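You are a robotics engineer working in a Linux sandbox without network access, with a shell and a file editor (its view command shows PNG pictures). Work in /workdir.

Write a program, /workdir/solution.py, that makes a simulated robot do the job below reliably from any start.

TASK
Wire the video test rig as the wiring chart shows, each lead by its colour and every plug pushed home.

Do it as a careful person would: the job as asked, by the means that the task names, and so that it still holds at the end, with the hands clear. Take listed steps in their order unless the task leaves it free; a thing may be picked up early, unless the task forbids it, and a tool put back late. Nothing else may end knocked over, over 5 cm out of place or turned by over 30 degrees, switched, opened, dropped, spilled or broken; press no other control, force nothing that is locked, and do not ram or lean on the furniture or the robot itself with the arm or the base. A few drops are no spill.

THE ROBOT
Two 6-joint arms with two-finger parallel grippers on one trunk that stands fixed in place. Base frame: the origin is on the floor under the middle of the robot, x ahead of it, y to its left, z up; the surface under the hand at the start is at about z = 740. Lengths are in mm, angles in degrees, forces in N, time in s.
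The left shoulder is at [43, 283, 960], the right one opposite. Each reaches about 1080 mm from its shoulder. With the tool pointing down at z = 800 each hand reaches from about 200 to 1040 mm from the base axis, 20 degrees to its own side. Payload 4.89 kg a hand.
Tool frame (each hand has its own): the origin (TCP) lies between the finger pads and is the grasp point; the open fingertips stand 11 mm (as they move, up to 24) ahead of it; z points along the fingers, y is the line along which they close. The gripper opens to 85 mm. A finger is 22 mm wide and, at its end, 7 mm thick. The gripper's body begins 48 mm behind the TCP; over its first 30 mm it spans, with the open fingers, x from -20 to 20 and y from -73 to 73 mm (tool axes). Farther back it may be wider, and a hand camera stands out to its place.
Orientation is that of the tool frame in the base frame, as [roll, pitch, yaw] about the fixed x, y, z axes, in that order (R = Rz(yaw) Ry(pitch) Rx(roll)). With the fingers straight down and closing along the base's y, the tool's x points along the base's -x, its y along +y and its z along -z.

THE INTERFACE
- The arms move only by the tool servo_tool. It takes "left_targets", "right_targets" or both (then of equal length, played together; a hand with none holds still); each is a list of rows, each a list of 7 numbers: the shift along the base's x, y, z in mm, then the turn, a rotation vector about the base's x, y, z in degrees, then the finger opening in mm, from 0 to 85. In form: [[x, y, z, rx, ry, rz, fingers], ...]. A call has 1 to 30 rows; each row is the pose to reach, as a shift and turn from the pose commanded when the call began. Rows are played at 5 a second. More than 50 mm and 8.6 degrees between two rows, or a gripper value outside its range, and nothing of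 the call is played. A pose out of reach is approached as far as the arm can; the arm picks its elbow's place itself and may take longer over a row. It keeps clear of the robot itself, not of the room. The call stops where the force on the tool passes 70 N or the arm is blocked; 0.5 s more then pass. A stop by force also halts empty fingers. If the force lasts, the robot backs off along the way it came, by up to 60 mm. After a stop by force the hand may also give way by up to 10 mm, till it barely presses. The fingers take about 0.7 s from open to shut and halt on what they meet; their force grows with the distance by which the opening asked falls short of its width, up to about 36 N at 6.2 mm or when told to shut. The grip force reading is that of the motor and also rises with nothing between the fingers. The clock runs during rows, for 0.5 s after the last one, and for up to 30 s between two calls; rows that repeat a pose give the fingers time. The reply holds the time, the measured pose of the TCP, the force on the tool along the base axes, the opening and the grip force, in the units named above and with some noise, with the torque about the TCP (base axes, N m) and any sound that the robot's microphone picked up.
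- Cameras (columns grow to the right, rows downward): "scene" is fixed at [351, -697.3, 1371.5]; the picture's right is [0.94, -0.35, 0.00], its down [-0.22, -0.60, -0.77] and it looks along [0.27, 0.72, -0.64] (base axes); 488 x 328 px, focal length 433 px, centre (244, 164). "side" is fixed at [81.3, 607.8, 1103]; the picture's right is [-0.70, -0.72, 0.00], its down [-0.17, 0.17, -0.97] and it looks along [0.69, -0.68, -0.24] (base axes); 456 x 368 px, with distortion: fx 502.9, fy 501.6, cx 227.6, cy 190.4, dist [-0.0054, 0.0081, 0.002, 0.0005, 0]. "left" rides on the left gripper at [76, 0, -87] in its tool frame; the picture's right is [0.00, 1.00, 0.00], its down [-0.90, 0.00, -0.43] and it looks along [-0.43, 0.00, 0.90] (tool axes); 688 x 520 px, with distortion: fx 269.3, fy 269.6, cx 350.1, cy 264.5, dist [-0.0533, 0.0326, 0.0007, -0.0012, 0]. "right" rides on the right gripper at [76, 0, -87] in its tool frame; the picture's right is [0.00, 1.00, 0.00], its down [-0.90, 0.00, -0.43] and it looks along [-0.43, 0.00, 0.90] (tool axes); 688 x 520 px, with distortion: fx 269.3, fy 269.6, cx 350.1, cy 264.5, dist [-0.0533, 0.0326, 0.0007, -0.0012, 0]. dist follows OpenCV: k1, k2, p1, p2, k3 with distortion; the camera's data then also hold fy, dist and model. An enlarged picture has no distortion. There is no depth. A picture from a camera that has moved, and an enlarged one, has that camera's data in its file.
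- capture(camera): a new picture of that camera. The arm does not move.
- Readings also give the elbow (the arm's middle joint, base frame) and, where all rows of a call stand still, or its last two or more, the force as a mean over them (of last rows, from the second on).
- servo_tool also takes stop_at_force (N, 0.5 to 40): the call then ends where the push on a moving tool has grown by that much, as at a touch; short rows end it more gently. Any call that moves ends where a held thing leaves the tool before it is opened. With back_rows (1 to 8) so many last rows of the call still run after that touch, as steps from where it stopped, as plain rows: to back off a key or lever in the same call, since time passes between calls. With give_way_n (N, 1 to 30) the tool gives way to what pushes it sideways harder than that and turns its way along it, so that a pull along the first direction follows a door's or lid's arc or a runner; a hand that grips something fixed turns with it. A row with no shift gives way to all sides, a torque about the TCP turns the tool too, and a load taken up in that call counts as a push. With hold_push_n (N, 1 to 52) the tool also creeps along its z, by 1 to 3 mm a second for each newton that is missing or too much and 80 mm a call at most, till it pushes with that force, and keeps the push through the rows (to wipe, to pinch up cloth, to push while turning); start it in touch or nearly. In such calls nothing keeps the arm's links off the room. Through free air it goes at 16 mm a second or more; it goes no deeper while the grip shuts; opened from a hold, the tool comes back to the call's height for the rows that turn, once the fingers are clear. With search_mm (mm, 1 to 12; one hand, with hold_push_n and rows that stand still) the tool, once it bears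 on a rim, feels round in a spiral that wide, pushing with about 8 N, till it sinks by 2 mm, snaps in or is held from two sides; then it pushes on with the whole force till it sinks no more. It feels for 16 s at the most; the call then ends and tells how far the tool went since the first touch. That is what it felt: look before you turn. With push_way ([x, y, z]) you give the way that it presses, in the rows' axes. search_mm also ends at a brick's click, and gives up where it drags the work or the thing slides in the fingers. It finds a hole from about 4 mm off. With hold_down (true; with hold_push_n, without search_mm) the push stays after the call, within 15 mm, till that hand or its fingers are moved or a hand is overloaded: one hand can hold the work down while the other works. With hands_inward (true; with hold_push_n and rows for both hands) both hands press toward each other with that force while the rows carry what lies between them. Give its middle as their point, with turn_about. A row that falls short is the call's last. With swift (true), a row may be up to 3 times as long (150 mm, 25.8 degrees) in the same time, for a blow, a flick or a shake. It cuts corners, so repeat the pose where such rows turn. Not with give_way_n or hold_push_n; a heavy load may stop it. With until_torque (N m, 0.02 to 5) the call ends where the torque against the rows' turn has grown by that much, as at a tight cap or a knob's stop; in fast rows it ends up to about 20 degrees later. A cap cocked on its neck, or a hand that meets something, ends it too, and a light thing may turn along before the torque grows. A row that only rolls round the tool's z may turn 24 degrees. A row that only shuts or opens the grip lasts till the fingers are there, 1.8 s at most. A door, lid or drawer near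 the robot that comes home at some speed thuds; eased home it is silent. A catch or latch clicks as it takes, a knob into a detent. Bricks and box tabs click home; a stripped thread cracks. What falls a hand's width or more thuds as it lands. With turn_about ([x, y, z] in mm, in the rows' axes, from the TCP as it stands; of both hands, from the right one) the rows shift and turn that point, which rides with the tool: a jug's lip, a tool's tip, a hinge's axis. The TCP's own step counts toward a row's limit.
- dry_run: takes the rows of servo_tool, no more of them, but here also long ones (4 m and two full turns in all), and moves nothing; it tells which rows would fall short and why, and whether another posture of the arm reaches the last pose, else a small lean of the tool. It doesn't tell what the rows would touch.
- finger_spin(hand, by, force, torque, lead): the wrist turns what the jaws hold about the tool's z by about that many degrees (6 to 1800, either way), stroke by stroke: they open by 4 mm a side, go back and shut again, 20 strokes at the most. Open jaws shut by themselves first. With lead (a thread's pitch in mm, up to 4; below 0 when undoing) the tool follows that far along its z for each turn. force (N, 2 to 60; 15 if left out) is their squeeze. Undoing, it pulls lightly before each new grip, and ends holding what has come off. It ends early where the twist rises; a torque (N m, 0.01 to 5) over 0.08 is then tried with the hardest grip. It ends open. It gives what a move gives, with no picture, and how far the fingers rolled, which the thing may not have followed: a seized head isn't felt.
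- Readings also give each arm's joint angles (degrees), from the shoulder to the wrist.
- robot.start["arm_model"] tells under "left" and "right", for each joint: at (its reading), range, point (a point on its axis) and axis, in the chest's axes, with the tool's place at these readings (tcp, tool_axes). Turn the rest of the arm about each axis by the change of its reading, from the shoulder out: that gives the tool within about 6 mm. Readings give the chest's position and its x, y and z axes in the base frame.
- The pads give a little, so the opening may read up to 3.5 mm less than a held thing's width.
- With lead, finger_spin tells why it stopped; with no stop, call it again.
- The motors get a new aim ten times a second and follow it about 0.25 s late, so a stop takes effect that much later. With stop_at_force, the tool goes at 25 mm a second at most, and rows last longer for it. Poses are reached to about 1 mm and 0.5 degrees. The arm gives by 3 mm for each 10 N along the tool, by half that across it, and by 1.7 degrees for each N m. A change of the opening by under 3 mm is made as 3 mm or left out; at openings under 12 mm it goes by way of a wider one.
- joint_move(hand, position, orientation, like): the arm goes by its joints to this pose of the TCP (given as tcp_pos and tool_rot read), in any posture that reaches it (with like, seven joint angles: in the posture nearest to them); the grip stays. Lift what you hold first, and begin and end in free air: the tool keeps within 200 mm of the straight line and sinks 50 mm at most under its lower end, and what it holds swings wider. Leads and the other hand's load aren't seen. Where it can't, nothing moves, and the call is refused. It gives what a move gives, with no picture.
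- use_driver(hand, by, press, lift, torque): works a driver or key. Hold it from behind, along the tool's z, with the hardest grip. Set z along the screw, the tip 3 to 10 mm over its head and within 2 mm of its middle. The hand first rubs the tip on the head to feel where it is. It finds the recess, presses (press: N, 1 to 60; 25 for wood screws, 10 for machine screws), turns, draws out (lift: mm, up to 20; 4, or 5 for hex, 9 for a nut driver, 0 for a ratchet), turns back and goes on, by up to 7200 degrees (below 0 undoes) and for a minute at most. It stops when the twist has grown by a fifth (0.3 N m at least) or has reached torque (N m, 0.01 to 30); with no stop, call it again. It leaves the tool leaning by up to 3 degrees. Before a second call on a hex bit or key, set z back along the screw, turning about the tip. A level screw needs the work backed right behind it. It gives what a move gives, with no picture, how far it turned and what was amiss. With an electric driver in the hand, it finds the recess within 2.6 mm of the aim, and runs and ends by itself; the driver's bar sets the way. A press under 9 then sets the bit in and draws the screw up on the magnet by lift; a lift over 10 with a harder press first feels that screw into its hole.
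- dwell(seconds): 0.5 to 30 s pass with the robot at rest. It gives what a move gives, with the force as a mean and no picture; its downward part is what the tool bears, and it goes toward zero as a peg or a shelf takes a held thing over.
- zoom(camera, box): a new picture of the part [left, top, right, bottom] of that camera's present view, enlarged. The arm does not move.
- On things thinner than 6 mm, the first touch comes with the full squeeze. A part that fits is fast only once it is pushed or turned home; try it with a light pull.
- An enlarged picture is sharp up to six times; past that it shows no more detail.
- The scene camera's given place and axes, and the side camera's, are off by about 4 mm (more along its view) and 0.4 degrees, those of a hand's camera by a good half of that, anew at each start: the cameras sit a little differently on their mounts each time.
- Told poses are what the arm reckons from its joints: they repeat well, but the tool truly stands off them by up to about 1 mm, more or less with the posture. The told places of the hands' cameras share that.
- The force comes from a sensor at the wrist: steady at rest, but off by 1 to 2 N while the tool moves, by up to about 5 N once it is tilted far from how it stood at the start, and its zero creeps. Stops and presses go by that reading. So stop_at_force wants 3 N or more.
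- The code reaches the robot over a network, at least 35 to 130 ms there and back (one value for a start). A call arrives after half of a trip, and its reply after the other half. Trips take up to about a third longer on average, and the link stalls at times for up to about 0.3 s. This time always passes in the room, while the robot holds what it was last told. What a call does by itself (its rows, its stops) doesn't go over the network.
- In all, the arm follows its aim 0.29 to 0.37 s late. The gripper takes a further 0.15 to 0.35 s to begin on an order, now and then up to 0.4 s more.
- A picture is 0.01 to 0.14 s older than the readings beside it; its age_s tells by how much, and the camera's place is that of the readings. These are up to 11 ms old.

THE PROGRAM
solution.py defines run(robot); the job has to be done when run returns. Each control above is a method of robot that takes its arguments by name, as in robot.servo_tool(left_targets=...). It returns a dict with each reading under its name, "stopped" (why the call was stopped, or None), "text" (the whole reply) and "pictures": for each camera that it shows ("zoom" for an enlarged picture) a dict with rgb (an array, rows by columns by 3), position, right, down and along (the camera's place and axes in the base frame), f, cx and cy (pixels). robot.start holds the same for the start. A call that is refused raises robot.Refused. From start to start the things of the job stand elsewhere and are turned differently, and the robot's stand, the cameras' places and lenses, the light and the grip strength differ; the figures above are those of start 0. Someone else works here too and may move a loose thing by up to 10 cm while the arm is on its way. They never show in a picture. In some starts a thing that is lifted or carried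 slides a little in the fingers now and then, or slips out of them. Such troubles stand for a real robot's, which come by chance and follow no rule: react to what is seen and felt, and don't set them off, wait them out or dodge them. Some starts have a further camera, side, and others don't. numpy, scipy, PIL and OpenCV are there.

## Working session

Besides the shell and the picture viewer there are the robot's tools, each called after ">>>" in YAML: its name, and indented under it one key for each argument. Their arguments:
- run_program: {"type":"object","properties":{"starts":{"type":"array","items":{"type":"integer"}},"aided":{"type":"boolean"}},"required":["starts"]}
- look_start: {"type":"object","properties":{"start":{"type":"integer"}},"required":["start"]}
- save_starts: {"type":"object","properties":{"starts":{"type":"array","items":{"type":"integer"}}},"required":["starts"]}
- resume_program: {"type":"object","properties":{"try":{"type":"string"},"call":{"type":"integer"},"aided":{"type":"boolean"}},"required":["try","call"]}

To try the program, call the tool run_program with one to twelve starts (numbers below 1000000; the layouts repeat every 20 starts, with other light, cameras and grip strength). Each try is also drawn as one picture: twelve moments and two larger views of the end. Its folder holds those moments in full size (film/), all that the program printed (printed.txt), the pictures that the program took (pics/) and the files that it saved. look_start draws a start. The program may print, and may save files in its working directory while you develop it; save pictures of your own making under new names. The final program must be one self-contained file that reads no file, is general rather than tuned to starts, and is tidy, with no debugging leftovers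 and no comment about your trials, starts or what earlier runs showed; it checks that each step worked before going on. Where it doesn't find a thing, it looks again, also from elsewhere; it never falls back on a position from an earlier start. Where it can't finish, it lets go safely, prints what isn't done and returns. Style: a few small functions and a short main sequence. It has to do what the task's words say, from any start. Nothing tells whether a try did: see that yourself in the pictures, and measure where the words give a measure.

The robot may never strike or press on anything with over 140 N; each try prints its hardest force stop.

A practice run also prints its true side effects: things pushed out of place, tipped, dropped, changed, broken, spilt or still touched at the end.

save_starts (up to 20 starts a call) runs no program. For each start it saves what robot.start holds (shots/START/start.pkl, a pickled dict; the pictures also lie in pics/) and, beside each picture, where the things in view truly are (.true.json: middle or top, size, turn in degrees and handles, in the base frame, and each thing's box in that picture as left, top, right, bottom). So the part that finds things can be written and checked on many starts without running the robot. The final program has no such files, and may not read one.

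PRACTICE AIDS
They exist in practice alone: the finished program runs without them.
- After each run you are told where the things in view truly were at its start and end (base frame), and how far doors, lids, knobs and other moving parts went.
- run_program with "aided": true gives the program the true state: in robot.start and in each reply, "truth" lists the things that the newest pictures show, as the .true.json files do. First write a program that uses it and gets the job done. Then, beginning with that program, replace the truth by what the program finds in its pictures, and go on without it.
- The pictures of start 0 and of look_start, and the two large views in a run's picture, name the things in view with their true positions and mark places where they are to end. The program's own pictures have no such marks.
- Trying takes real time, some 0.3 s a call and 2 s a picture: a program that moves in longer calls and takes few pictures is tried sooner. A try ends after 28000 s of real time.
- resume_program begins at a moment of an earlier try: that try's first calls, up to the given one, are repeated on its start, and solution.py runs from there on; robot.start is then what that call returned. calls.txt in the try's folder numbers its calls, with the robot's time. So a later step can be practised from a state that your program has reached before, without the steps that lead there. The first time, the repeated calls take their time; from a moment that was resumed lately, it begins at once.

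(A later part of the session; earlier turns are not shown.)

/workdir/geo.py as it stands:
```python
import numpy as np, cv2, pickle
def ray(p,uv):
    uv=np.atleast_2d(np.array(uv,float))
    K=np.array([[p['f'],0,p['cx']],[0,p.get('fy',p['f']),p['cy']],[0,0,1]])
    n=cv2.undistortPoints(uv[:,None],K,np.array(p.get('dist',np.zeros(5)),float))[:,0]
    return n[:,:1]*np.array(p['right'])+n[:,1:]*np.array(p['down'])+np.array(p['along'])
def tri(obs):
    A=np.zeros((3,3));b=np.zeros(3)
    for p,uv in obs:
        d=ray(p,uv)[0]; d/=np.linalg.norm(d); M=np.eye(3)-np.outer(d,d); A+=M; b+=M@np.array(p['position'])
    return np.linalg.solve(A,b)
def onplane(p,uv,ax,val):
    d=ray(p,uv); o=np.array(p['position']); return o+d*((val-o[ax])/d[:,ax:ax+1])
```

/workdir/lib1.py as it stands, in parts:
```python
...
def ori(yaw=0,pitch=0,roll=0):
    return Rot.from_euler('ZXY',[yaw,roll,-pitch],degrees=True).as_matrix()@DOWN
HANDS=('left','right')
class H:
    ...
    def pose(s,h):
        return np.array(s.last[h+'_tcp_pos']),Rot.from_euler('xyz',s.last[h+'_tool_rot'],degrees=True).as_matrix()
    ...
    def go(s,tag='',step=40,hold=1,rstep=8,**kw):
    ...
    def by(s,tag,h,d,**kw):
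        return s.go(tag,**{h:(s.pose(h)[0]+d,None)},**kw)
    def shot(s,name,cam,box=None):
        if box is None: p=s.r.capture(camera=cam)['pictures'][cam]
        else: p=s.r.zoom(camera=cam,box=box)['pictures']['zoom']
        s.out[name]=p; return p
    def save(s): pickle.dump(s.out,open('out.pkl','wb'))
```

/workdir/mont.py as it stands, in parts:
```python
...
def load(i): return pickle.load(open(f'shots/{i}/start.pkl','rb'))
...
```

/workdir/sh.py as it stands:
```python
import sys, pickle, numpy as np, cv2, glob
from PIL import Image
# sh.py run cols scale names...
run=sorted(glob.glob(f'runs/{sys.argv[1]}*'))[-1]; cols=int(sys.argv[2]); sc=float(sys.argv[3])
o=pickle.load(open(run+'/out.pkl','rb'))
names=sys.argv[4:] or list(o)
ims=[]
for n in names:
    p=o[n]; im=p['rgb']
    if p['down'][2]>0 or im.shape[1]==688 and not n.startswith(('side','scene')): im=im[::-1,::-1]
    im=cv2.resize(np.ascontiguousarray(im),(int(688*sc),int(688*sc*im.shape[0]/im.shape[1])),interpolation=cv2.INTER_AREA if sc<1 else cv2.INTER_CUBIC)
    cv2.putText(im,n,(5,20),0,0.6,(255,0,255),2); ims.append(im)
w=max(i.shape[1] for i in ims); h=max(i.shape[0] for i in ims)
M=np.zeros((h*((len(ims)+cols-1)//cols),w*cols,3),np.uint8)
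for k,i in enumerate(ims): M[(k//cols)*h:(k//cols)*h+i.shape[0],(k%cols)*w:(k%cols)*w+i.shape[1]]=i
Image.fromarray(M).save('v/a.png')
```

View /workdir/v/a.png

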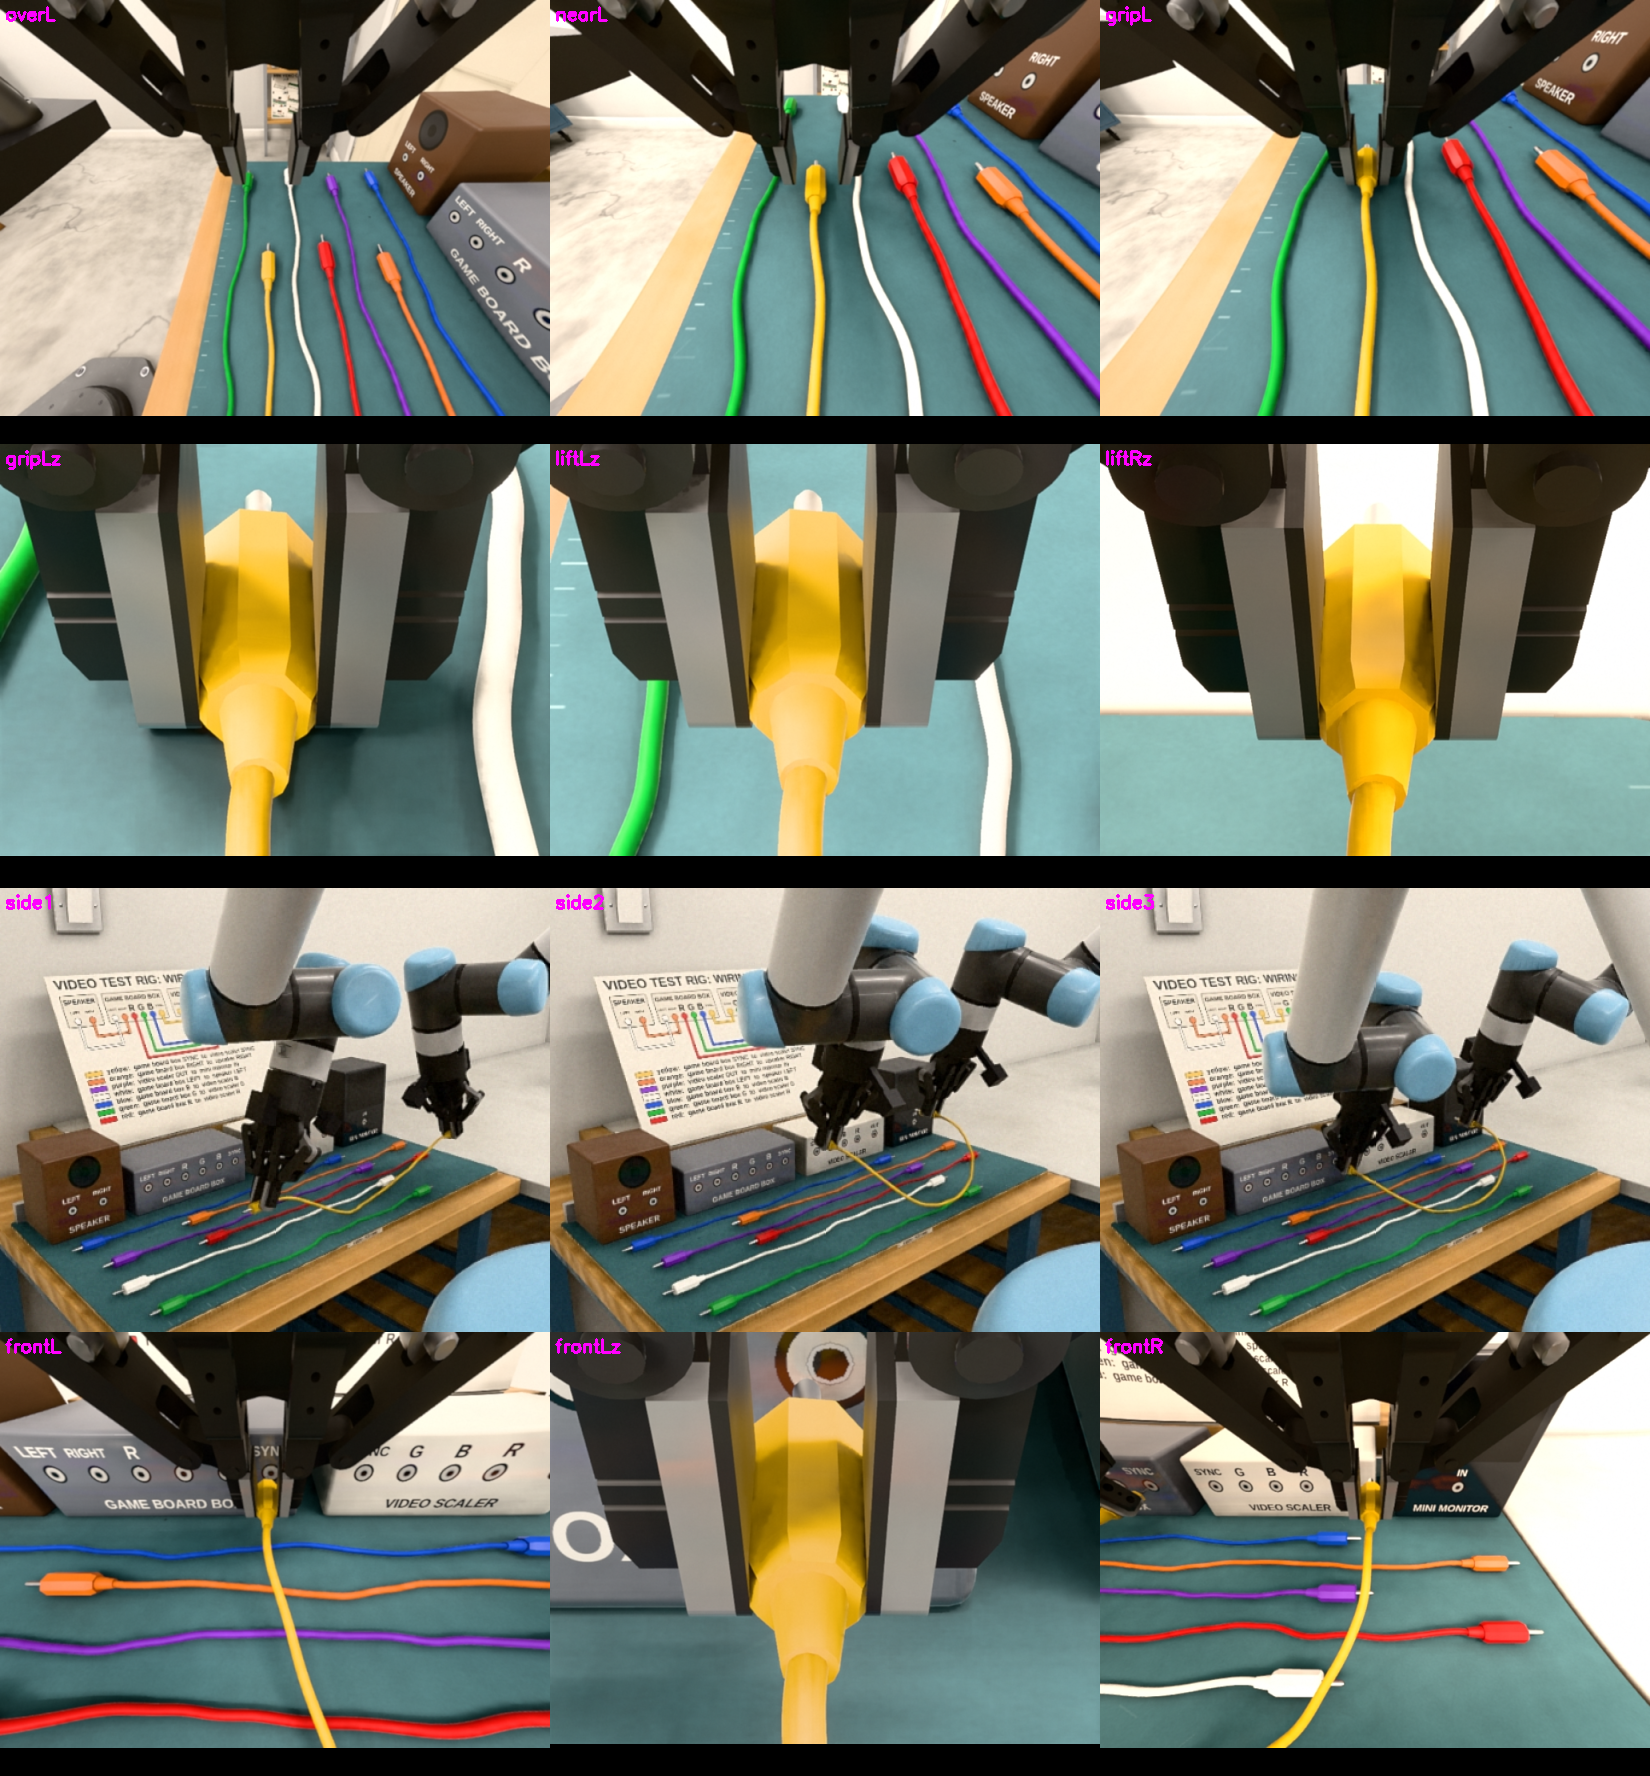

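```bash
cd /workdir; cat lib1.py > solution.py; cat >> solution.py <<'E'
TAU=20
ZB=[290,280,410,370]
def run(robot):
    h=H(robot)
    R0=ori(0,TAU)
    p0=h.pose('left')[0]
    for k,(dy,dz) in enumerate([(0,0),(-1,0),(-2,0),(-3,0),(-4,0),(-5,0),(-6,0),(-3,-3),(-3,-2),(-3,-1),(-3,1),(-3,2),(-3,3)]):
        p=p0+[0,dy,dz]
        h.go('aim',left=(p,R0)); h.go('aim',left=(p,R0))
        h.go(f'PUSH {dy} {dz}',left=(p+[12,0,0],R0),step=1,stop_at_force=4)
        h.shot(f'p{dy}_{dz}','left',ZB)
        h.by('back','left',[p[0]-h.pose('left')[0][0],0,0])
    h.save()
E
```

```text
(no output)
```

>>> resume_program:
  try: "runs/004_start16"
  call: 27

```text
start 16: the program ran to its end; ended at 95 s after 65 calls; force stops 0; side effects: rig yellow lead a is still touched; rig yellow lead b is still touched; picture: runs/005_start16/film.png
truly, at the start (base frame, mm): video lead middle [692.0, 98.0, 753.0]; jack plug middle [692.0, 330.0, 756.0], turned -59.0 degrees; jack plug middle [692.0, -134.0, 756.0], turned -20.0 degrees; audio lead middle [661.0, -48.0, 753.0]; jack plug middle [661.0, 184.0, 756.0], turned -62.0 degrees; jack plug middle [661.0, -280.0, 756.0], turned -53.0 degrees; video lead middle [630.0, 86.0, 753.0]; jack plug middle [630.0, 318.0, 756.0], turned -62.0 degrees; jack plug middle [630.0, -146.0, 756.0], turned -53.0 degrees; video lead middle [599.0, -34.0, 753.0]; jack plug middle [599.0, 198.0, 756.0], turned -63.0 degrees; jack plug middle [599.0, -266.0, 756.0], turned -32.0 degrees; audio lead middle [568.0, 104.0, 753.0]; jack plug middle [568.0, 336.0, 756.0], turned -40.0 degrees; jack plug middle [568.0, -128.0, 756.0], turned -24.0 degrees; video lead middle [537.0, -46.0, 753.0]
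truly, at the end (base frame, mm): video lead middle [692.0, 98.0, 753.0]; jack plug middle [692.0, 330.0, 756.0], turned -60.0 degrees; jack plug middle [692.0, -134.0, 756.0], turned -53.0 degrees; audio lead middle [661.0, -48.0, 753.0]; jack plug middle [661.0, 184.0, 756.0], turned 146.0 degrees; jack plug middle [661.0, -280.0, 756.0], turned 178.0 degrees; video lead middle [630.0, 86.0, 753.0]; jack plug middle [630.0, 318.0, 756.0], turned 8.0 degrees; jack plug middle [630.0, -146.0, 756.0], turned 174.0 degrees; video lead middle [599.0, -34.0, 753.0]; jack plug middle [599.0, 198.0, 756.0], turned -58.0 degrees; jack plug middle [599.0, -266.0, 756.0], turned -71.0 degrees; audio lead middle [568.0, 104.0, 753.0]; jack plug middle [568.0, 336.0, 756.0], turned -71.0 degrees; jack plug middle [568.0, -128.0, 756.0], turned -84.0 degrees; video lead middle [574.0, -50.0, 780.0]
 20.4, -180.0] F [-0.6, 1.4, 0.7] M [-0.18, -0.02, -0.06] gap 13.2 31.0
PUSH -3 1 t 82.3 real 2.1 stop: stopped in row 6 (left hand): the force on the tool changed by as much as was asked; the commanded pose now lies on the row's line, as far along as the tool got {}
    left [693.9, 59.3, 810.0] [-180.0, 20.4, -180.0] F [-0.5, 1.5, 1.2] M [-0.16, 0.0, -0.03] gap 13.2 31.6
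    TEXT ["stopped in row 6 (left hand): the force on the tool changed by as much as was asked; the commanded pose now lies on the row's line, as far along as the tool got"]
back t 83.5 real 1.3 stop: None {}
    left [690.8, 59.4, 809.7] [-180.0, 20.4, -180.0] F [0.7, 1.5, 1.2] M [-0.19, 0.16, -0.06] gap 13.2 31.9
aim t 84.6 real 1.4 stop: None {}
    left [690.8, 59.0, 811.6] [-179.7, 19.7, -179.9] F [-0.4, 1.4, 0.4] M [-0.18, -0.02, -0.06] gap 13.2 32.1
aim t 85.8 real 1.1 stop: None {}
    left [690.7, 58.8, 811.6] [179.8, 19.9, 179.9] F [0.2, 1.2, 0.6] M [-0.15, 0.06, -0.04] gap 13.2 31.6
PUSH -3 2 t 88.3 real 3.2 stop: stopped in row 10 (left hand): the force on the tool changed by as much as was asked; the commanded pose now lies on the row's line, as far along as the tool got {}
    left [697.0, 58.7, 811.3] [179.8, 19.9, 179.9] F [-1.1, 1.4, 0.5] M [-0.16, -0.01, -0.03] gap 13.2 31.6
    TEXT ["stopped in row 10 (left hand): the force on the tool changed by as much as was asked; the commanded pose now lies on the row's line, as far along as the tool got"]
back t 89.5 real 1.6 stop: None {}
    left [690.6, 58.5, 811.0] [179.8, 19.9, 179.9] F [0.4, 0.5, 0.9] M [-0.06, 0.11, 0.0] gap 13.2 31.1
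aim t 90.6 real 1.3 stop: None {}
    left [690.6, 58.5, 812.1] [179.8, 19.9, 179.9] F [0.2, 1.2, 1.0] M [-0.14, 0.09, -0.03] gap 13.2 31.6
aim t 91.8 real 1.2 stop: None {}
    left [691.1, 59.5, 812.3] [-179.5, 20.2, -179.9] F [0.2, 2.2, 0.7] M [-0.28, 0.07, -0.08] gap 13.2 31.7
PUSH -3 3 t 94.1 real 3.3 stop: stopped in row 9 (left hand): the force on the tool changed by as much as was asked; the commanded pose now lies on the row's line, as far along as the tool got {}
    left [695.8, 59.0, 811.6] [-179.9, 19.8, 179.9] F [-0.6, -0.4, -0.8] M [-0.11, 0.18, -0.06] gap 13.2 32.0
    TEXT ["stopped in row 9 (left hand): the force on the tool changed by as much as was asked; the commanded pose now lies on the row's line, as far along as the tool got"]
back t 95.3 real 1.4 stop: None {}
    left [691.6, 59.0, 812.6] [-180.0, 20.0, 179.9] F [0.6, 1.8, 0.5] M [-0.22, 0.12, -0.07] gap 13.2 31.8
```

```bash
cd /workdir; grep -A1 PUSH runs/005_start16/printed.txt | grep -v '^--' | cut -c1-130 | paste - - | sed 's/real.*left \[/[/' ; python3 sh.py 005 5 0.5
```

```text
PUSH 0 0 t 29.4 [692.9, 62.1, 809.3] [-179.9, 19.4, -179.8] F [-0.1, 1.4, 1.3] M [-0.18, 0.07, -0.05] gap 13.2 32.1
PUSH -1 0 t 34.6 [693.1, 60.9, 809.2] [179.8, 20.0, 179.6] F [-0.7, 1.4, 1.5] M [-0.19, 0.08, -0.06] gap 13.2 31.5
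PUSH -2 0 t 39.9 [693.2, 60.0, 809.3] [179.8, 20.1, -179.9] F [-0.2, 1.6, 1.5] M [-0.21, 0.12, -0.06] gap 13.2 31.7
PUSH -3 0 t 45.1 [693.3, 59.1, 809.2] [-180.0, 20.5, -179.7] F [0.0, 1.1, 1.3] M [-0.12, 0.09, -0.04] gap 13.2 32.5
PUSH -4 0 t 50.6 [693.5, 57.9, 809.4] [-179.7, 19.8, -179.6] F [-0.7, 1.7, 0.4] M [-0.2, -0.02, -0.06] gap 13.2 32.3
PUSH -5 0 t 55.9 [693.2, 56.9, 809.1] [180.0, 20.2, 179.7] F [-0.8, 1.8, 0.6] M [-0.23, 0.11, -0.07] gap 13.2 31.7
PUSH -6 0 t 61.1 [693.3, 55.9, 809.2] [179.7, 20.0, 180.0] F [-0.3, 1.3, 0.6] M [-0.18, 0.06, -0.05] gap 13.2 31.8
PUSH -3 -3 t 66.4 [693.3, 58.6, 806.6] [180.0, 19.7, 179.8] F [-0.5, 0.6, 1.0] M [-0.09, 0.09, -0.02] gap 13.2 31.6
PUSH -3 -2 t 71.7 [693.4, 59.0, 807.3] [-179.7, 20.0, -179.8] F [-0.2, 1.3, 0.6] M [-0.17, 0.11, -0.03] gap 13.2 31.6
PUSH -3 -1 t 77.0 [693.4, 58.6, 808.4] [179.8, 19.9, 179.9] F [-0.8, 0.6, 0.8] M [-0.09, 0.03, -0.02] gap 13.2 31.6
PUSH -3 1 t 82.3 [693.9, 59.3, 810.0] [-180.0, 20.4, -180.0] F [-0.5, 1.5, 1.2] M [-0.16, 0.0, -0.03] gap 13.2 31.6
PUSH -3 2 t 88.3 [697.0, 58.7, 811.3] [179.8, 19.9, 179.9] F [-1.1, 1.4, 0.5] M [-0.16, -0.01, -0.03] gap 13.2 31.6
PUSH -3 3 t 94.1 [695.8, 59.0, 811.6] [-179.9, 19.8, 179.9] F [-0.6, -0.4, -0.8] M [-0.11, 0.18, -0.06] gap 13.2 32.0
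```

View /workdir/v/a.png

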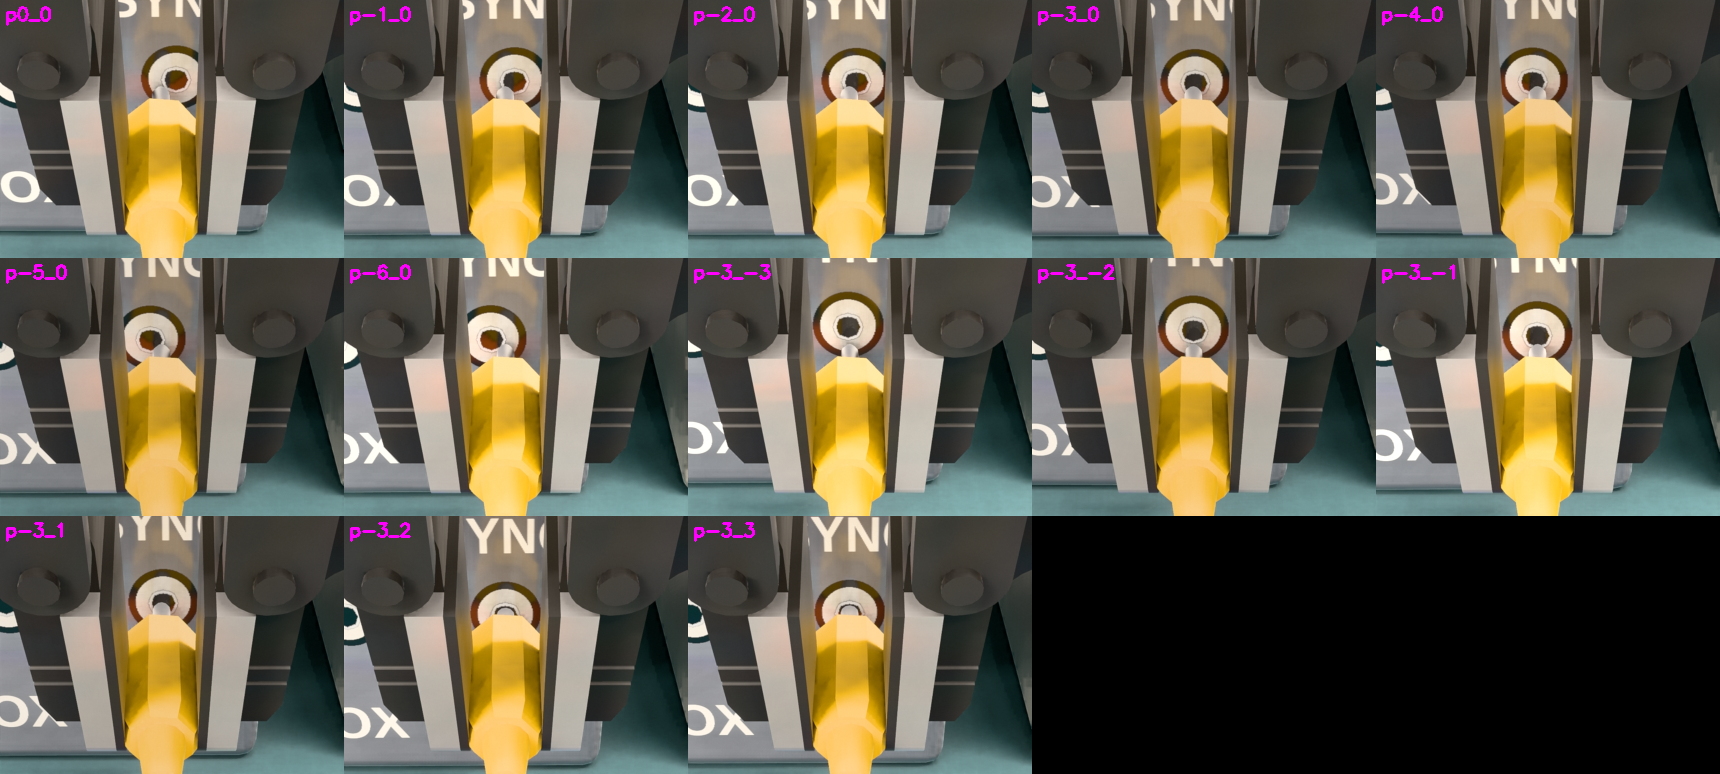

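```bash
cd /workdir; cat lib1.py > solution.py; cat >> solution.py <<'E'
TAU=20
ZB=[290,280,410,370]
def run(robot):
    h=H(robot)
    R0=ori(0,TAU)
    p=np.array([690.7,58.8,811.8])
    h.go('aim',left=(p,R0)); h.go('aim',left=(p,R0))
    for k in range(12):
        h.go(f'PUSH {k}',left=(p+[2*k+2,0,0],R0),step=1,hold=2)
        if k in(4,6,7,8,9,10): h.shot(f'p{k}','left',ZB)
        if h.last['left_ft_force'][0]<-30: break
    for k in range(12):
        h.by(f'PULL {k}','left',[-2,0,0],step=1,hold=2)
    h.shot('out','left',ZB)
    p=p+[0,1.5,-1.5]
    h.go('aim',left=(p,R0)); h.go('aim',left=(p,R0))
    h.go('SEARCH',left=(None,None),hold_push_n=20,search_mm=5,push_way=[1,0,0])
    h.shot('srch','left',ZB)
    h.go('open',left=(None,None,20),hold=3)
    h.shot('open','left',ZB)
    h.by('up','left',[-15,0,40]); h.shot('upL','left'); h.shot('upLz','left',[290,210,410,300]); h.shot('side','side')
    h.save()
E
```

```text
(no output)
```

>>> resume_program:
  try: "runs/004_start16"
  call: 27

```text
start 16: the program ran to its end; ended at 79 s after 42 calls; force stops 0; side effects: rig yellow lead b is still touched; picture: runs/006_start16/film.png
truly, at the start (base frame, mm): video lead middle [692.0, 98.0, 753.0]; jack plug middle [692.0, 330.0, 756.0], turned -59.0 degrees; jack plug middle [692.0, -134.0, 756.0], turned -20.0 degrees; audio lead middle [661.0, -48.0, 753.0]; jack plug middle [661.0, 184.0, 756.0], turned -62.0 degrees; jack plug middle [661.0, -280.0, 756.0], turned -53.0 degrees; video lead middle [630.0, 86.0, 753.0]; jack plug middle [630.0, 318.0, 756.0], turned -62.0 degrees; jack plug middle [630.0, -146.0, 756.0], turned -53.0 degrees; video lead middle [599.0, -34.0, 753.0]; jack plug middle [599.0, 198.0,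 756.0], turned -63.0 degrees; jack plug middle [599.0, -266.0, 756.0], turned -32.0 degrees; audio lead middle [568.0, 104.0, 753.0]; jack plug middle [568.0, 336.0, 756.0], turned -40.0 degrees; jack plug middle [568.0, -128.0, 756.0], turned -24.0 degrees; video lead middle [537.0, -46.0, 753.0]
truly, at the end (base frame, mm): video lead middle [692.0, 98.0, 753.0]; jack plug middle [693.0, 330.0, 756.0], turned 1.0 degrees; jack plug middle [692.0, -134.0, 756.0], turned -178.0 degrees; audio lead middle [661.0, -48.0, 753.0]; jack plug middle [662.0, 184.0, 756.0], turned 0.0 degrees; jack plug middle [662.0, -280.0, 756.0], turned -179.0 degrees; video lead middle [630.0, 86.0, 753.0]; jack plug middle [631.0, 318.0, 756.0], turned 1.0 degrees; jack plug middle [631.0, -146.0, 756.0], turned 180.0 degrees; video lead middle [599.0, -34.0, 753.0]; jack plug middle [600.0, 198.0, 756.0], turned 1.0 degrees; jack plug middle [599.0, -266.0, 756.0], turned -180.0 degrees; audio lead middle [568.0, 104.0, 753.0]; jack plug middle [569.0, 336.0, 756.0], turned 2.0 degrees; jack plug middle [568.0, -128.0, 756.0], turned 175.0 degrees; video lead middle [581.0, -52.0, 780.0]
2 31.6
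PULL 2 t 52.8 real 2.0 stop: None {}
    left [708.3, 58.8, 811.5] [-180.0, 20.0, 179.8] F [-19.2, 3.2, -1.5] M [-0.17, 0.59, -0.07] gap 13.2 31.5
PULL 3 t 54.3 real 2.2 stop: None {}
    left [708.3, 58.7, 811.4] [-180.0, 20.2, 179.9] F [-15.2, 3.6, -1.9] M [-0.19, 0.51, -0.07] gap 13.2 32.0
PULL 4 t 55.8 real 2.0 stop: None {}
    left [708.1, 59.0, 811.3] [-179.9, 20.5, 179.9] F [-8.4, 2.4, -3.0] M [-0.12, 0.47, -0.05] gap 13.2 31.9
PULL 5 t 57.4 real 2.0 stop: None {}
    left [708.0, 59.0, 811.2] [-179.9, 20.8, 180.0] F [-2.6, 2.2, -4.5] M [-0.18, 0.39, -0.08] gap 13.2 31.6
PULL 6 t 58.9 real 2.0 stop: None {}
    left [707.4, 58.9, 811.1] [-179.9, 21.0, -179.9] F [1.6, 3.3, -7.3] M [-0.15, 0.31, -0.04] gap 13.2 31.2
PULL 7 t 60.4 real 2.1 stop: None {}
    left [705.8, 59.8, 811.2] [-179.9, 21.0, -179.9] F [1.4, 3.7, -7.4] M [-0.18, 0.31, -0.04] gap 13.2 31.7
PULL 8 t 62.0 real 2.1 stop: None {}
    left [704.2, 59.8, 811.4] [180.0, 21.0, -179.8] F [2.8, 5.1, -8.2] M [-0.15, 0.39, 0.0] gap 13.2 32.4
PULL 9 t 63.5 real 2.0 stop: None {}
    left [701.9, 60.0, 811.4] [180.0, 21.0, -179.9] F [3.3, 5.4, -8.4] M [-0.15, 0.37, -0.02] gap 13.2 31.6
PULL 10 t 65.0 real 1.8 stop: None {}
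    left [699.8, 59.8, 811.4] [180.0, 21.0, -179.9] F [3.5, 6.1, -8.4] M [-0.15, 0.36, -0.03] gap 13.2 31.5
PULL 11 t 66.5 real 1.7 stop: None {}
    left [698.2, 60.1, 811.6] [-180.0, 21.1, -179.9] F [3.5, 4.4, -7.5] M [-0.05, 0.4, -0.04] gap 13.2 31.4
aim t 67.8 real 1.7 stop: None {}
    left [692.0, 60.0, 812.0] [-179.9, 20.4, -179.9] F [6.0, 5.1, -5.8] M [-0.04, 0.22, -0.09] gap 13.2 32.0
aim t 68.9 real 1.5 stop: None {}
    left [691.3, 59.8, 811.7] [-179.8, 20.7, -180.0] F [7.3, 3.9, -3.5] M [-0.11, 0.11, -0.15] gap 13.2 31.7
SEARCH t 75.1 real 11.8 stop: stopped in row 2 (left hand): it sank and bears again, or is held from two sides; the commanded pose is now the measured one {}
    left [709.2, 53.0, 813.4] [-175.8, 15.5, -177.6] F [-3.0, 2.6, -1.4] M [-0.16, 0.07, 0.01] gap 13.2 32.2
    TEXT ['the left tool went since the first touch: [14.6, -5.2, 1.5]', 'stopped in row 2 (left hand): it sank and bears again, or is held from two sides; the commanded pose is now the measured one']
open t 77.3 real 1.6 stop: None {}
    left [709.2, 53.0, 813.4] [-175.8, 15.5, -177.7] F [-0.1, 0.3, 1.6] M [-0.01, 0.06, 0.0] gap 20.0 0.0
up t 78.7 real 0.6 stop: None {}
    left [694.1, 53.5, 852.8] [-175.8, 15.6, -177.7] F [0.1, 0.3, 0.1] M [-0.02, 0.03, -0.01] gap 20.0 0.1
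```

```bash
cd /workdir; cut -c1-260 runs/006*/printed.txt | sed 's/ real [0-9.]*//; s/stop: None {}//' | awk '/^[a-zA-Z]/{printf "\n%s",$0;next}{printf "%s",$0}' ; python3 sh.py 006 4 0.6
```

```text
aim t 26.6     left [691.3, 58.8, 812.0] [179.9, 20.2, 179.8] F [-0.2, 1.4, 1.1] M [-0.18, 0.06, -0.05] gap 13.2 31.7
aim t 27.7     left [690.3, 59.2, 811.7] [179.7, 19.7, 179.8] F [0.4, 1.6, 1.1] M [-0.21, 0.13, -0.06] gap 13.2 31.8
PUSH 0 t 29.5     left [692.8, 58.3, 811.7] [-179.7, 20.0, -179.7] F [0.0, 1.6, 1.1] M [-0.22, 0.07, -0.05] gap 13.2 32.1
PUSH 1 t 31.0     left [694.1, 58.6, 811.7] [-179.7, 20.0, -179.7] F [0.2, 1.4, 1.0] M [-0.17, 0.1, -0.04] gap 13.2 31.8
PUSH 2 t 32.7     left [696.2, 59.2, 811.5] [179.8, 19.8, 179.7] F [-2.7, 0.8, -0.5] M [-0.21, 0.2, -0.08] gap 13.2 31.7
PUSH 3 t 34.5     left [697.7, 59.0, 811.6] [179.7, 19.6, 179.8] F [-6.3, 2.7, -0.3] M [-0.2, 0.19, -0.02] gap 13.2 32.1
PUSH 4 t 36.4     left [700.7, 58.8, 811.5] [-179.9, 20.1, -179.8] F [-6.3, 3.6, -0.5] M [-0.11, 0.22, 0.05] gap 13.2 31.5
PUSH 5 t 38.2     left [702.0, 58.7, 811.5] [-179.9, 19.8, -179.9] F [-8.7, 2.3, -1.2] M [-0.11, 0.33, 0.02] gap 13.2 31.9
PUSH 6 t 40.0     left [703.1, 58.7, 811.6] [-179.9, 19.6, -179.9] F [-13.7, 3.3, -0.8] M [-0.13, 0.37, 0.03] gap 13.2 31.7
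PUSH 7 t 42.0     left [707.2, 58.8, 811.3] [179.8, 20.1, 179.9] F [-10.2, 1.6, -0.8] M [-0.15, 0.45, -0.05] gap 13.2 31.8    TEXT ['heard: snap']
PUSH 8 t 43.6     left [707.4, 58.9, 811.4] [-180.0, 19.9, -180.0] F [-15.2, 3.8, -1.8] M [-0.16, 0.48, -0.03] gap 13.2 31.3
PUSH 9 t 45.6     left [707.6, 58.8, 811.7] [179.8, 19.5, 179.9] F [-25.3, 6.0, -0.4] M [-0.12, 0.57, 0.01] gap 13.2 32.3
PUSH 10 t 48.1     left [708.4, 58.6, 811.9] [179.8, 19.3, 179.8] F [-36.7, 7.1, 1.7] M [-0.08, 0.8, 0.04] gap 13.2 31.9
PULL 0 t 49.7     left [708.4, 58.6, 811.8] [179.8, 19.5, 179.9] F [-31.5, 6.4, 0.5] M [-0.07, 0.74, 0.02] gap 13.2 32.1
PULL 1 t 51.2     left [708.4, 58.7, 811.7] [-180.0, 19.7, 179.8] F [-25.9, 4.2, -0.4] M [-0.15, 0.73, -0.05] gap 13.2 31.6
PULL 2 t 52.8     left [708.3, 58.8, 811.5] [-180.0, 20.0, 179.8] F [-19.2, 3.2, -1.5] M [-0.17, 0.59, -0.07] gap 13.2 31.5
PULL 3 t 54.3     left [708.3, 58.7, 811.4] [-180.0, 20.2, 179.9] F [-15.2, 3.6, -1.9] M [-0.19, 0.51, -0.07] gap 13.2 32.0
PULL 4 t 55.8     left [708.1, 59.0, 811.3] [-179.9, 20.5, 179.9] F [-8.4, 2.4, -3.0] M [-0.12, 0.47, -0.05] gap 13.2 31.9
PULL 5 t 57.4     left [708.0, 59.0, 811.2] [-179.9, 20.8, 180.0] F [-2.6, 2.2, -4.5] M [-0.18, 0.39, -0.08] gap 13.2 31.6
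PULL 6 t 58.9     left [707.4, 58.9, 811.1] [-179.9, 21.0, -179.9] F [1.6, 3.3, -7.3] M [-0.15, 0.31, -0.04] gap 13.2 31.2
PULL 7 t 60.4     left [705.8, 59.8, 811.2] [-179.9, 21.0, -179.9] F [1.4, 3.7, -7.4] M [-0.18, 0.31, -0.04] gap 13.2 31.7
PULL 8 t 62.0     left [704.2, 59.8, 811.4] [180.0, 21.0, -179.8] F [2.8, 5.1, -8.2] M [-0.15, 0.39, 0.0] gap 13.2 32.4
PULL 9 t 63.5     left [701.9, 60.0, 811.4] [180.0, 21.0, -179.9] F [3.3, 5.4, -8.4] M [-0.15, 0.37, -0.02] gap 13.2 31.6
PULL 10 t 65.0     left [699.8, 59.8, 811.4] [180.0, 21.0, -179.9] F [3.5, 6.1, -8.4] M [-0.15, 0.36, -0.03] gap 13.2 31.5
PULL 11 t 66.5     left [698.2, 60.1, 811.6] [-180.0, 21.1, -179.9] F [3.5, 4.4, -7.5] M [-0.05, 0.4, -0.04] gap 13.2 31.4
aim t 67.8     left [692.0, 60.0, 812.0] [-179.9, 20.4, -179.9] F [6.0, 5.1, -5.8] M [-0.04, 0.22, -0.09] gap 13.2 32.0
aim t 68.9     left [691.3, 59.8, 811.7] [-179.8, 20.7, -180.0] F [7.3, 3.9, -3.5] M [-0.11, 0.11, -0.15] gap 13.2 31.7
SEARCH t 75.1 stop: stopped in row 2 (left hand): it sank and bears again, or is held from two sides; the commanded pose is now the measured one {}    left [709.2, 53.0, 813.4] [-175.8, 15.5, -177.6] F [-3.0, 2.6, -1.4] M [-0.16, 0.07, 0.01] gap 13.2 32.2    TEXT ['the left tool went since the first touch: [14.6, -5.2, 1.5]', 'stopped in row 2 (left hand): it sank and bears again, or is held from two sides; the commanded pose is now the measured one']
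open t 77.3     left [709.2, 53.0, 813.4] [-175.8, 15.5, -177.7] F [-0.1, 0.3, 1.6] M [-0.01, 0.06, 0.0] gap 20.0 0.0
up t 78.7     left [694.1, 53.5, 852.8] [-175.8, 15.6, -177.7] F [0.1, 0.3, 0.1] M [-0.02, 0.03, -0.01] gap 20.0 0.1
```

View /workdir/v/a.png

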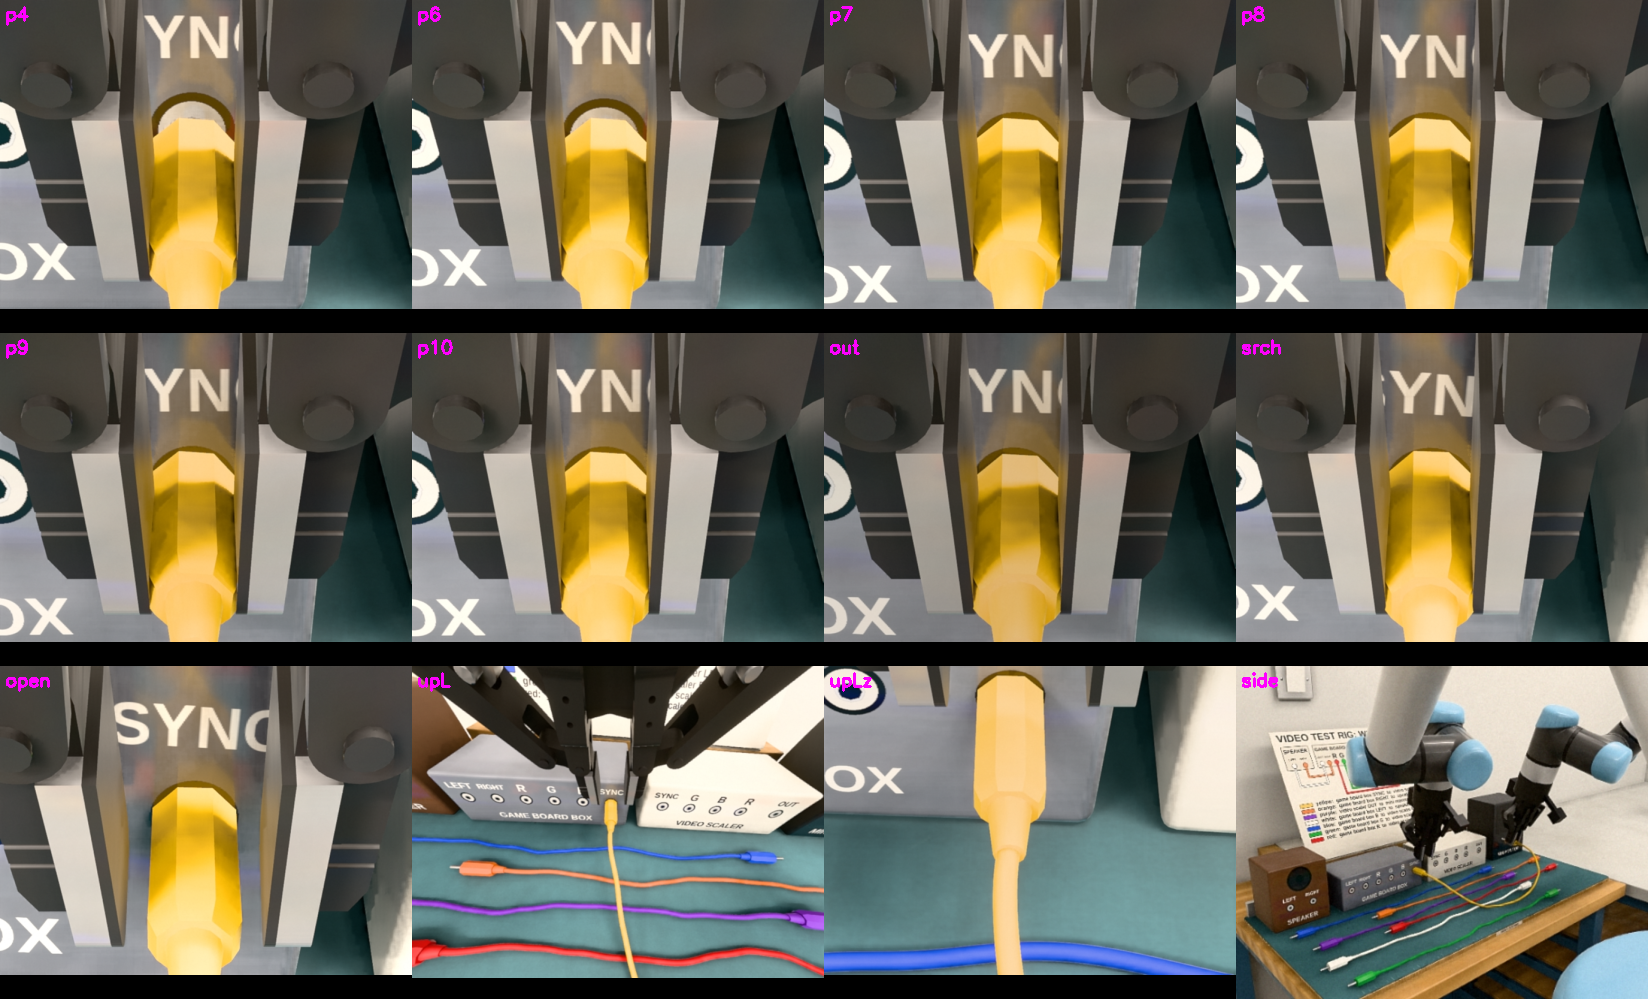

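```bash
cd /workdir; cat lib1.py > solution.py; cat >> solution.py <<'E'
def run(robot):
    h=H(robot)
    def rec(n,cam,box=None):
        p=h.shot(n,cam,box); p['left']=h.pose('left'); p['right_']=h.pose('right'); p['gap']=(h.last['left_finger_gap'],h.last['right_finger_gap'])
    for k in HANDS:
        rec(k+'85a',k,[170,280,290,430]); rec(k+'85b',k,[410,280,530,430])
    h.go('a',left=([600,200,1000],ori(90,0),22),right=([600,-200,1050],ori(90,65),22))
    rec('wide22','right'); rec('wide22z','right',[250,120,450,320])
    for k in HANDS: rec(k+'22',k,[290,280,410,370])
    h.go('a',left=([600,200,1000],ori(0,0),22))
    rec('thin22','right'); rec('thin22z','right',[230,120,430,320])
    h.go('a',left=([600,200,1000],ori(180-40,0),22))
    rec('diag22z','right',[230,120,430,320])
    h.save()
E
```

```text
(no output)
```

>>> run_program:
  starts: [17]

```text
start 17: the program ran to its end; ended at 12 s after 14 calls; force stops 0; side effects: none; picture: runs/007_start17/film.png
truly, at the start (base frame, mm): video lead middle [692.0, 98.0, 753.0]; jack plug middle [692.0, 330.0, 756.0], turned -59.0 degrees; jack plug middle [692.0, -134.0, 756.0], turned -20.0 degrees; audio lead middle [661.0, -48.0, 753.0]; jack plug middle [661.0, 184.0, 756.0], turned -62.0 degrees; jack plug middle [661.0, -280.0, 756.0], turned -53.0 degrees; video lead middle [630.0, 86.0, 753.0]; jack plug middle [630.0, 318.0, 756.0], turned -62.0 degrees; jack plug middle [630.0, -146.0, 756.0], turned -53.0 degrees; video lead middle [599.0, -34.0, 753.0]; jack plug middle [599.0, 198.0, 756.0], turned -63.0 degrees; jack plug middle [599.0, -266.0, 756.0], turned -32.0 degrees; audio lead middle [568.0, 104.0, 753.0]; jack plug middle [568.0, 336.0, 756.0],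 turned -40.0 degrees; jack plug middle [568.0, -128.0, 756.0], turned -24.0 degrees; video lead middle [537.0, -46.0, 753.0]
truly, at the end (base frame, mm): video lead middle [692.0, 98.0, 753.0]; jack plug middle [692.0, 330.0, 756.0], turned -59.0 degrees; jack plug middle [692.0, -134.0, 756.0], turned -20.0 degrees; audio lead middle [661.0, -48.0, 753.0]; jack plug middle [661.0, 184.0, 756.0], turned -62.0 degrees; jack plug middle [661.0, -280.0, 756.0], turned -53.0 degrees; video lead middle [630.0, 86.0, 753.0]; jack plug middle [630.0, 318.0, 756.0], turned -62.0 degrees; jack plug middle [630.0, -146.0, 756.0], turned -53.0 degrees; video lead middle [599.0, -34.0, 753.0]; jack plug middle [599.0, 198.0, 756.0], turned -63.0 degrees; jack plug middle [599.0, -266.0, 756.0], turned -32.0 degrees; audio lead middle [568.0, 104.0, 753.0]; jack plug middle [568.0, 336.0, 756.0], turned -40.0 degrees; jack plug middle [568.0, -128.0, 756.0], turned -24.0 degrees; video lead middle [537.0, -46.0, 753.0]
a t 3.9 real 1.0 stop: None {}
    left [599.6, 199.7, 1000.4] [-180.0, 0.1, -90.0] F [0.7, 0.9, -0.5] M [-0.13, 0.11, -0.01] gap 22.4 0.1
    right [600.6, -200.0, 1050.3] [-179.8, 65.2, -89.8] F [-0.3, -1.2, -0.4] M [0.06, -0.1, 0.0] gap 22.0 0.0
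a t 7.4 real 0.8 stop: None {}
    left [600.3, 200.4, 999.9] [-179.9, 0.0, -179.9] F [0.9, 0.2, -0.4] M [-0.03, 0.12, -0.01] gap 22.4 0.1
a t 11.9 real 1.2 stop: None {}
    left [599.9, 199.9, 999.9] [179.8, -0.2, -40.2] F [0.8, -0.3, -0.2] M [0.04, 0.11, -0.01] gap 22.4 0.0
```

```bash
cd /workdir; python3 - <<'E'
from geo import *
from PIL import Image
o=pickle.load(open('runs/007_start17/out.pkl','rb'))
def proj(p,X):
    d=X-p['position']; c=np.stack([d@p['right'],d@p['down'],d@p['along']],-1)
    return np.stack([p['cx']+p['f']*c[...,0]/c[...,2],p['cy']+p['f']*c[...,1]/c[...,2]],-1).astype(np.float32)
ims=[]
for n,ax in (('wide22z',1),('thin22z',0)):
    p=o[n]; t,R=p['left']
    u,v=np.meshgrid(np.arange(-130,130,1/3),np.arange(-200,40,1/3))
    X=t+u[...,None]*R[:,ax]+v[...,None]*R[:,2]
    m=proj(p,X); im=cv2.remap(p['rgb'],m[...,0],m[...,1],cv2.INTER_LINEAR)
    im=(255*(im/255.)**0.6).astype(np.uint8)
    for a in range(-120,130,20):
        cv2.line(im,((a+130)*3,0),((a+130)*3,720),(255,0,0),1); cv2.putText(im,str(a),((a+130)*3,715),0,0.4,(0,0,255))
    for a in range(-200,40,20):
        cv2.line(im,(0,(a+200)*3),(780,(a+200)*3),(255,0,0),1); cv2.putText(im,str(a),(0,(a+200)*3),0,0.4,(0,0,255))
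    ims.append(im)
Image.fromarray(np.hstack(ims)).save('v/b.png')
E
python3 sh.py 007 4 0.6 left85a left85b left22 right22
```

```text
(no output)
```

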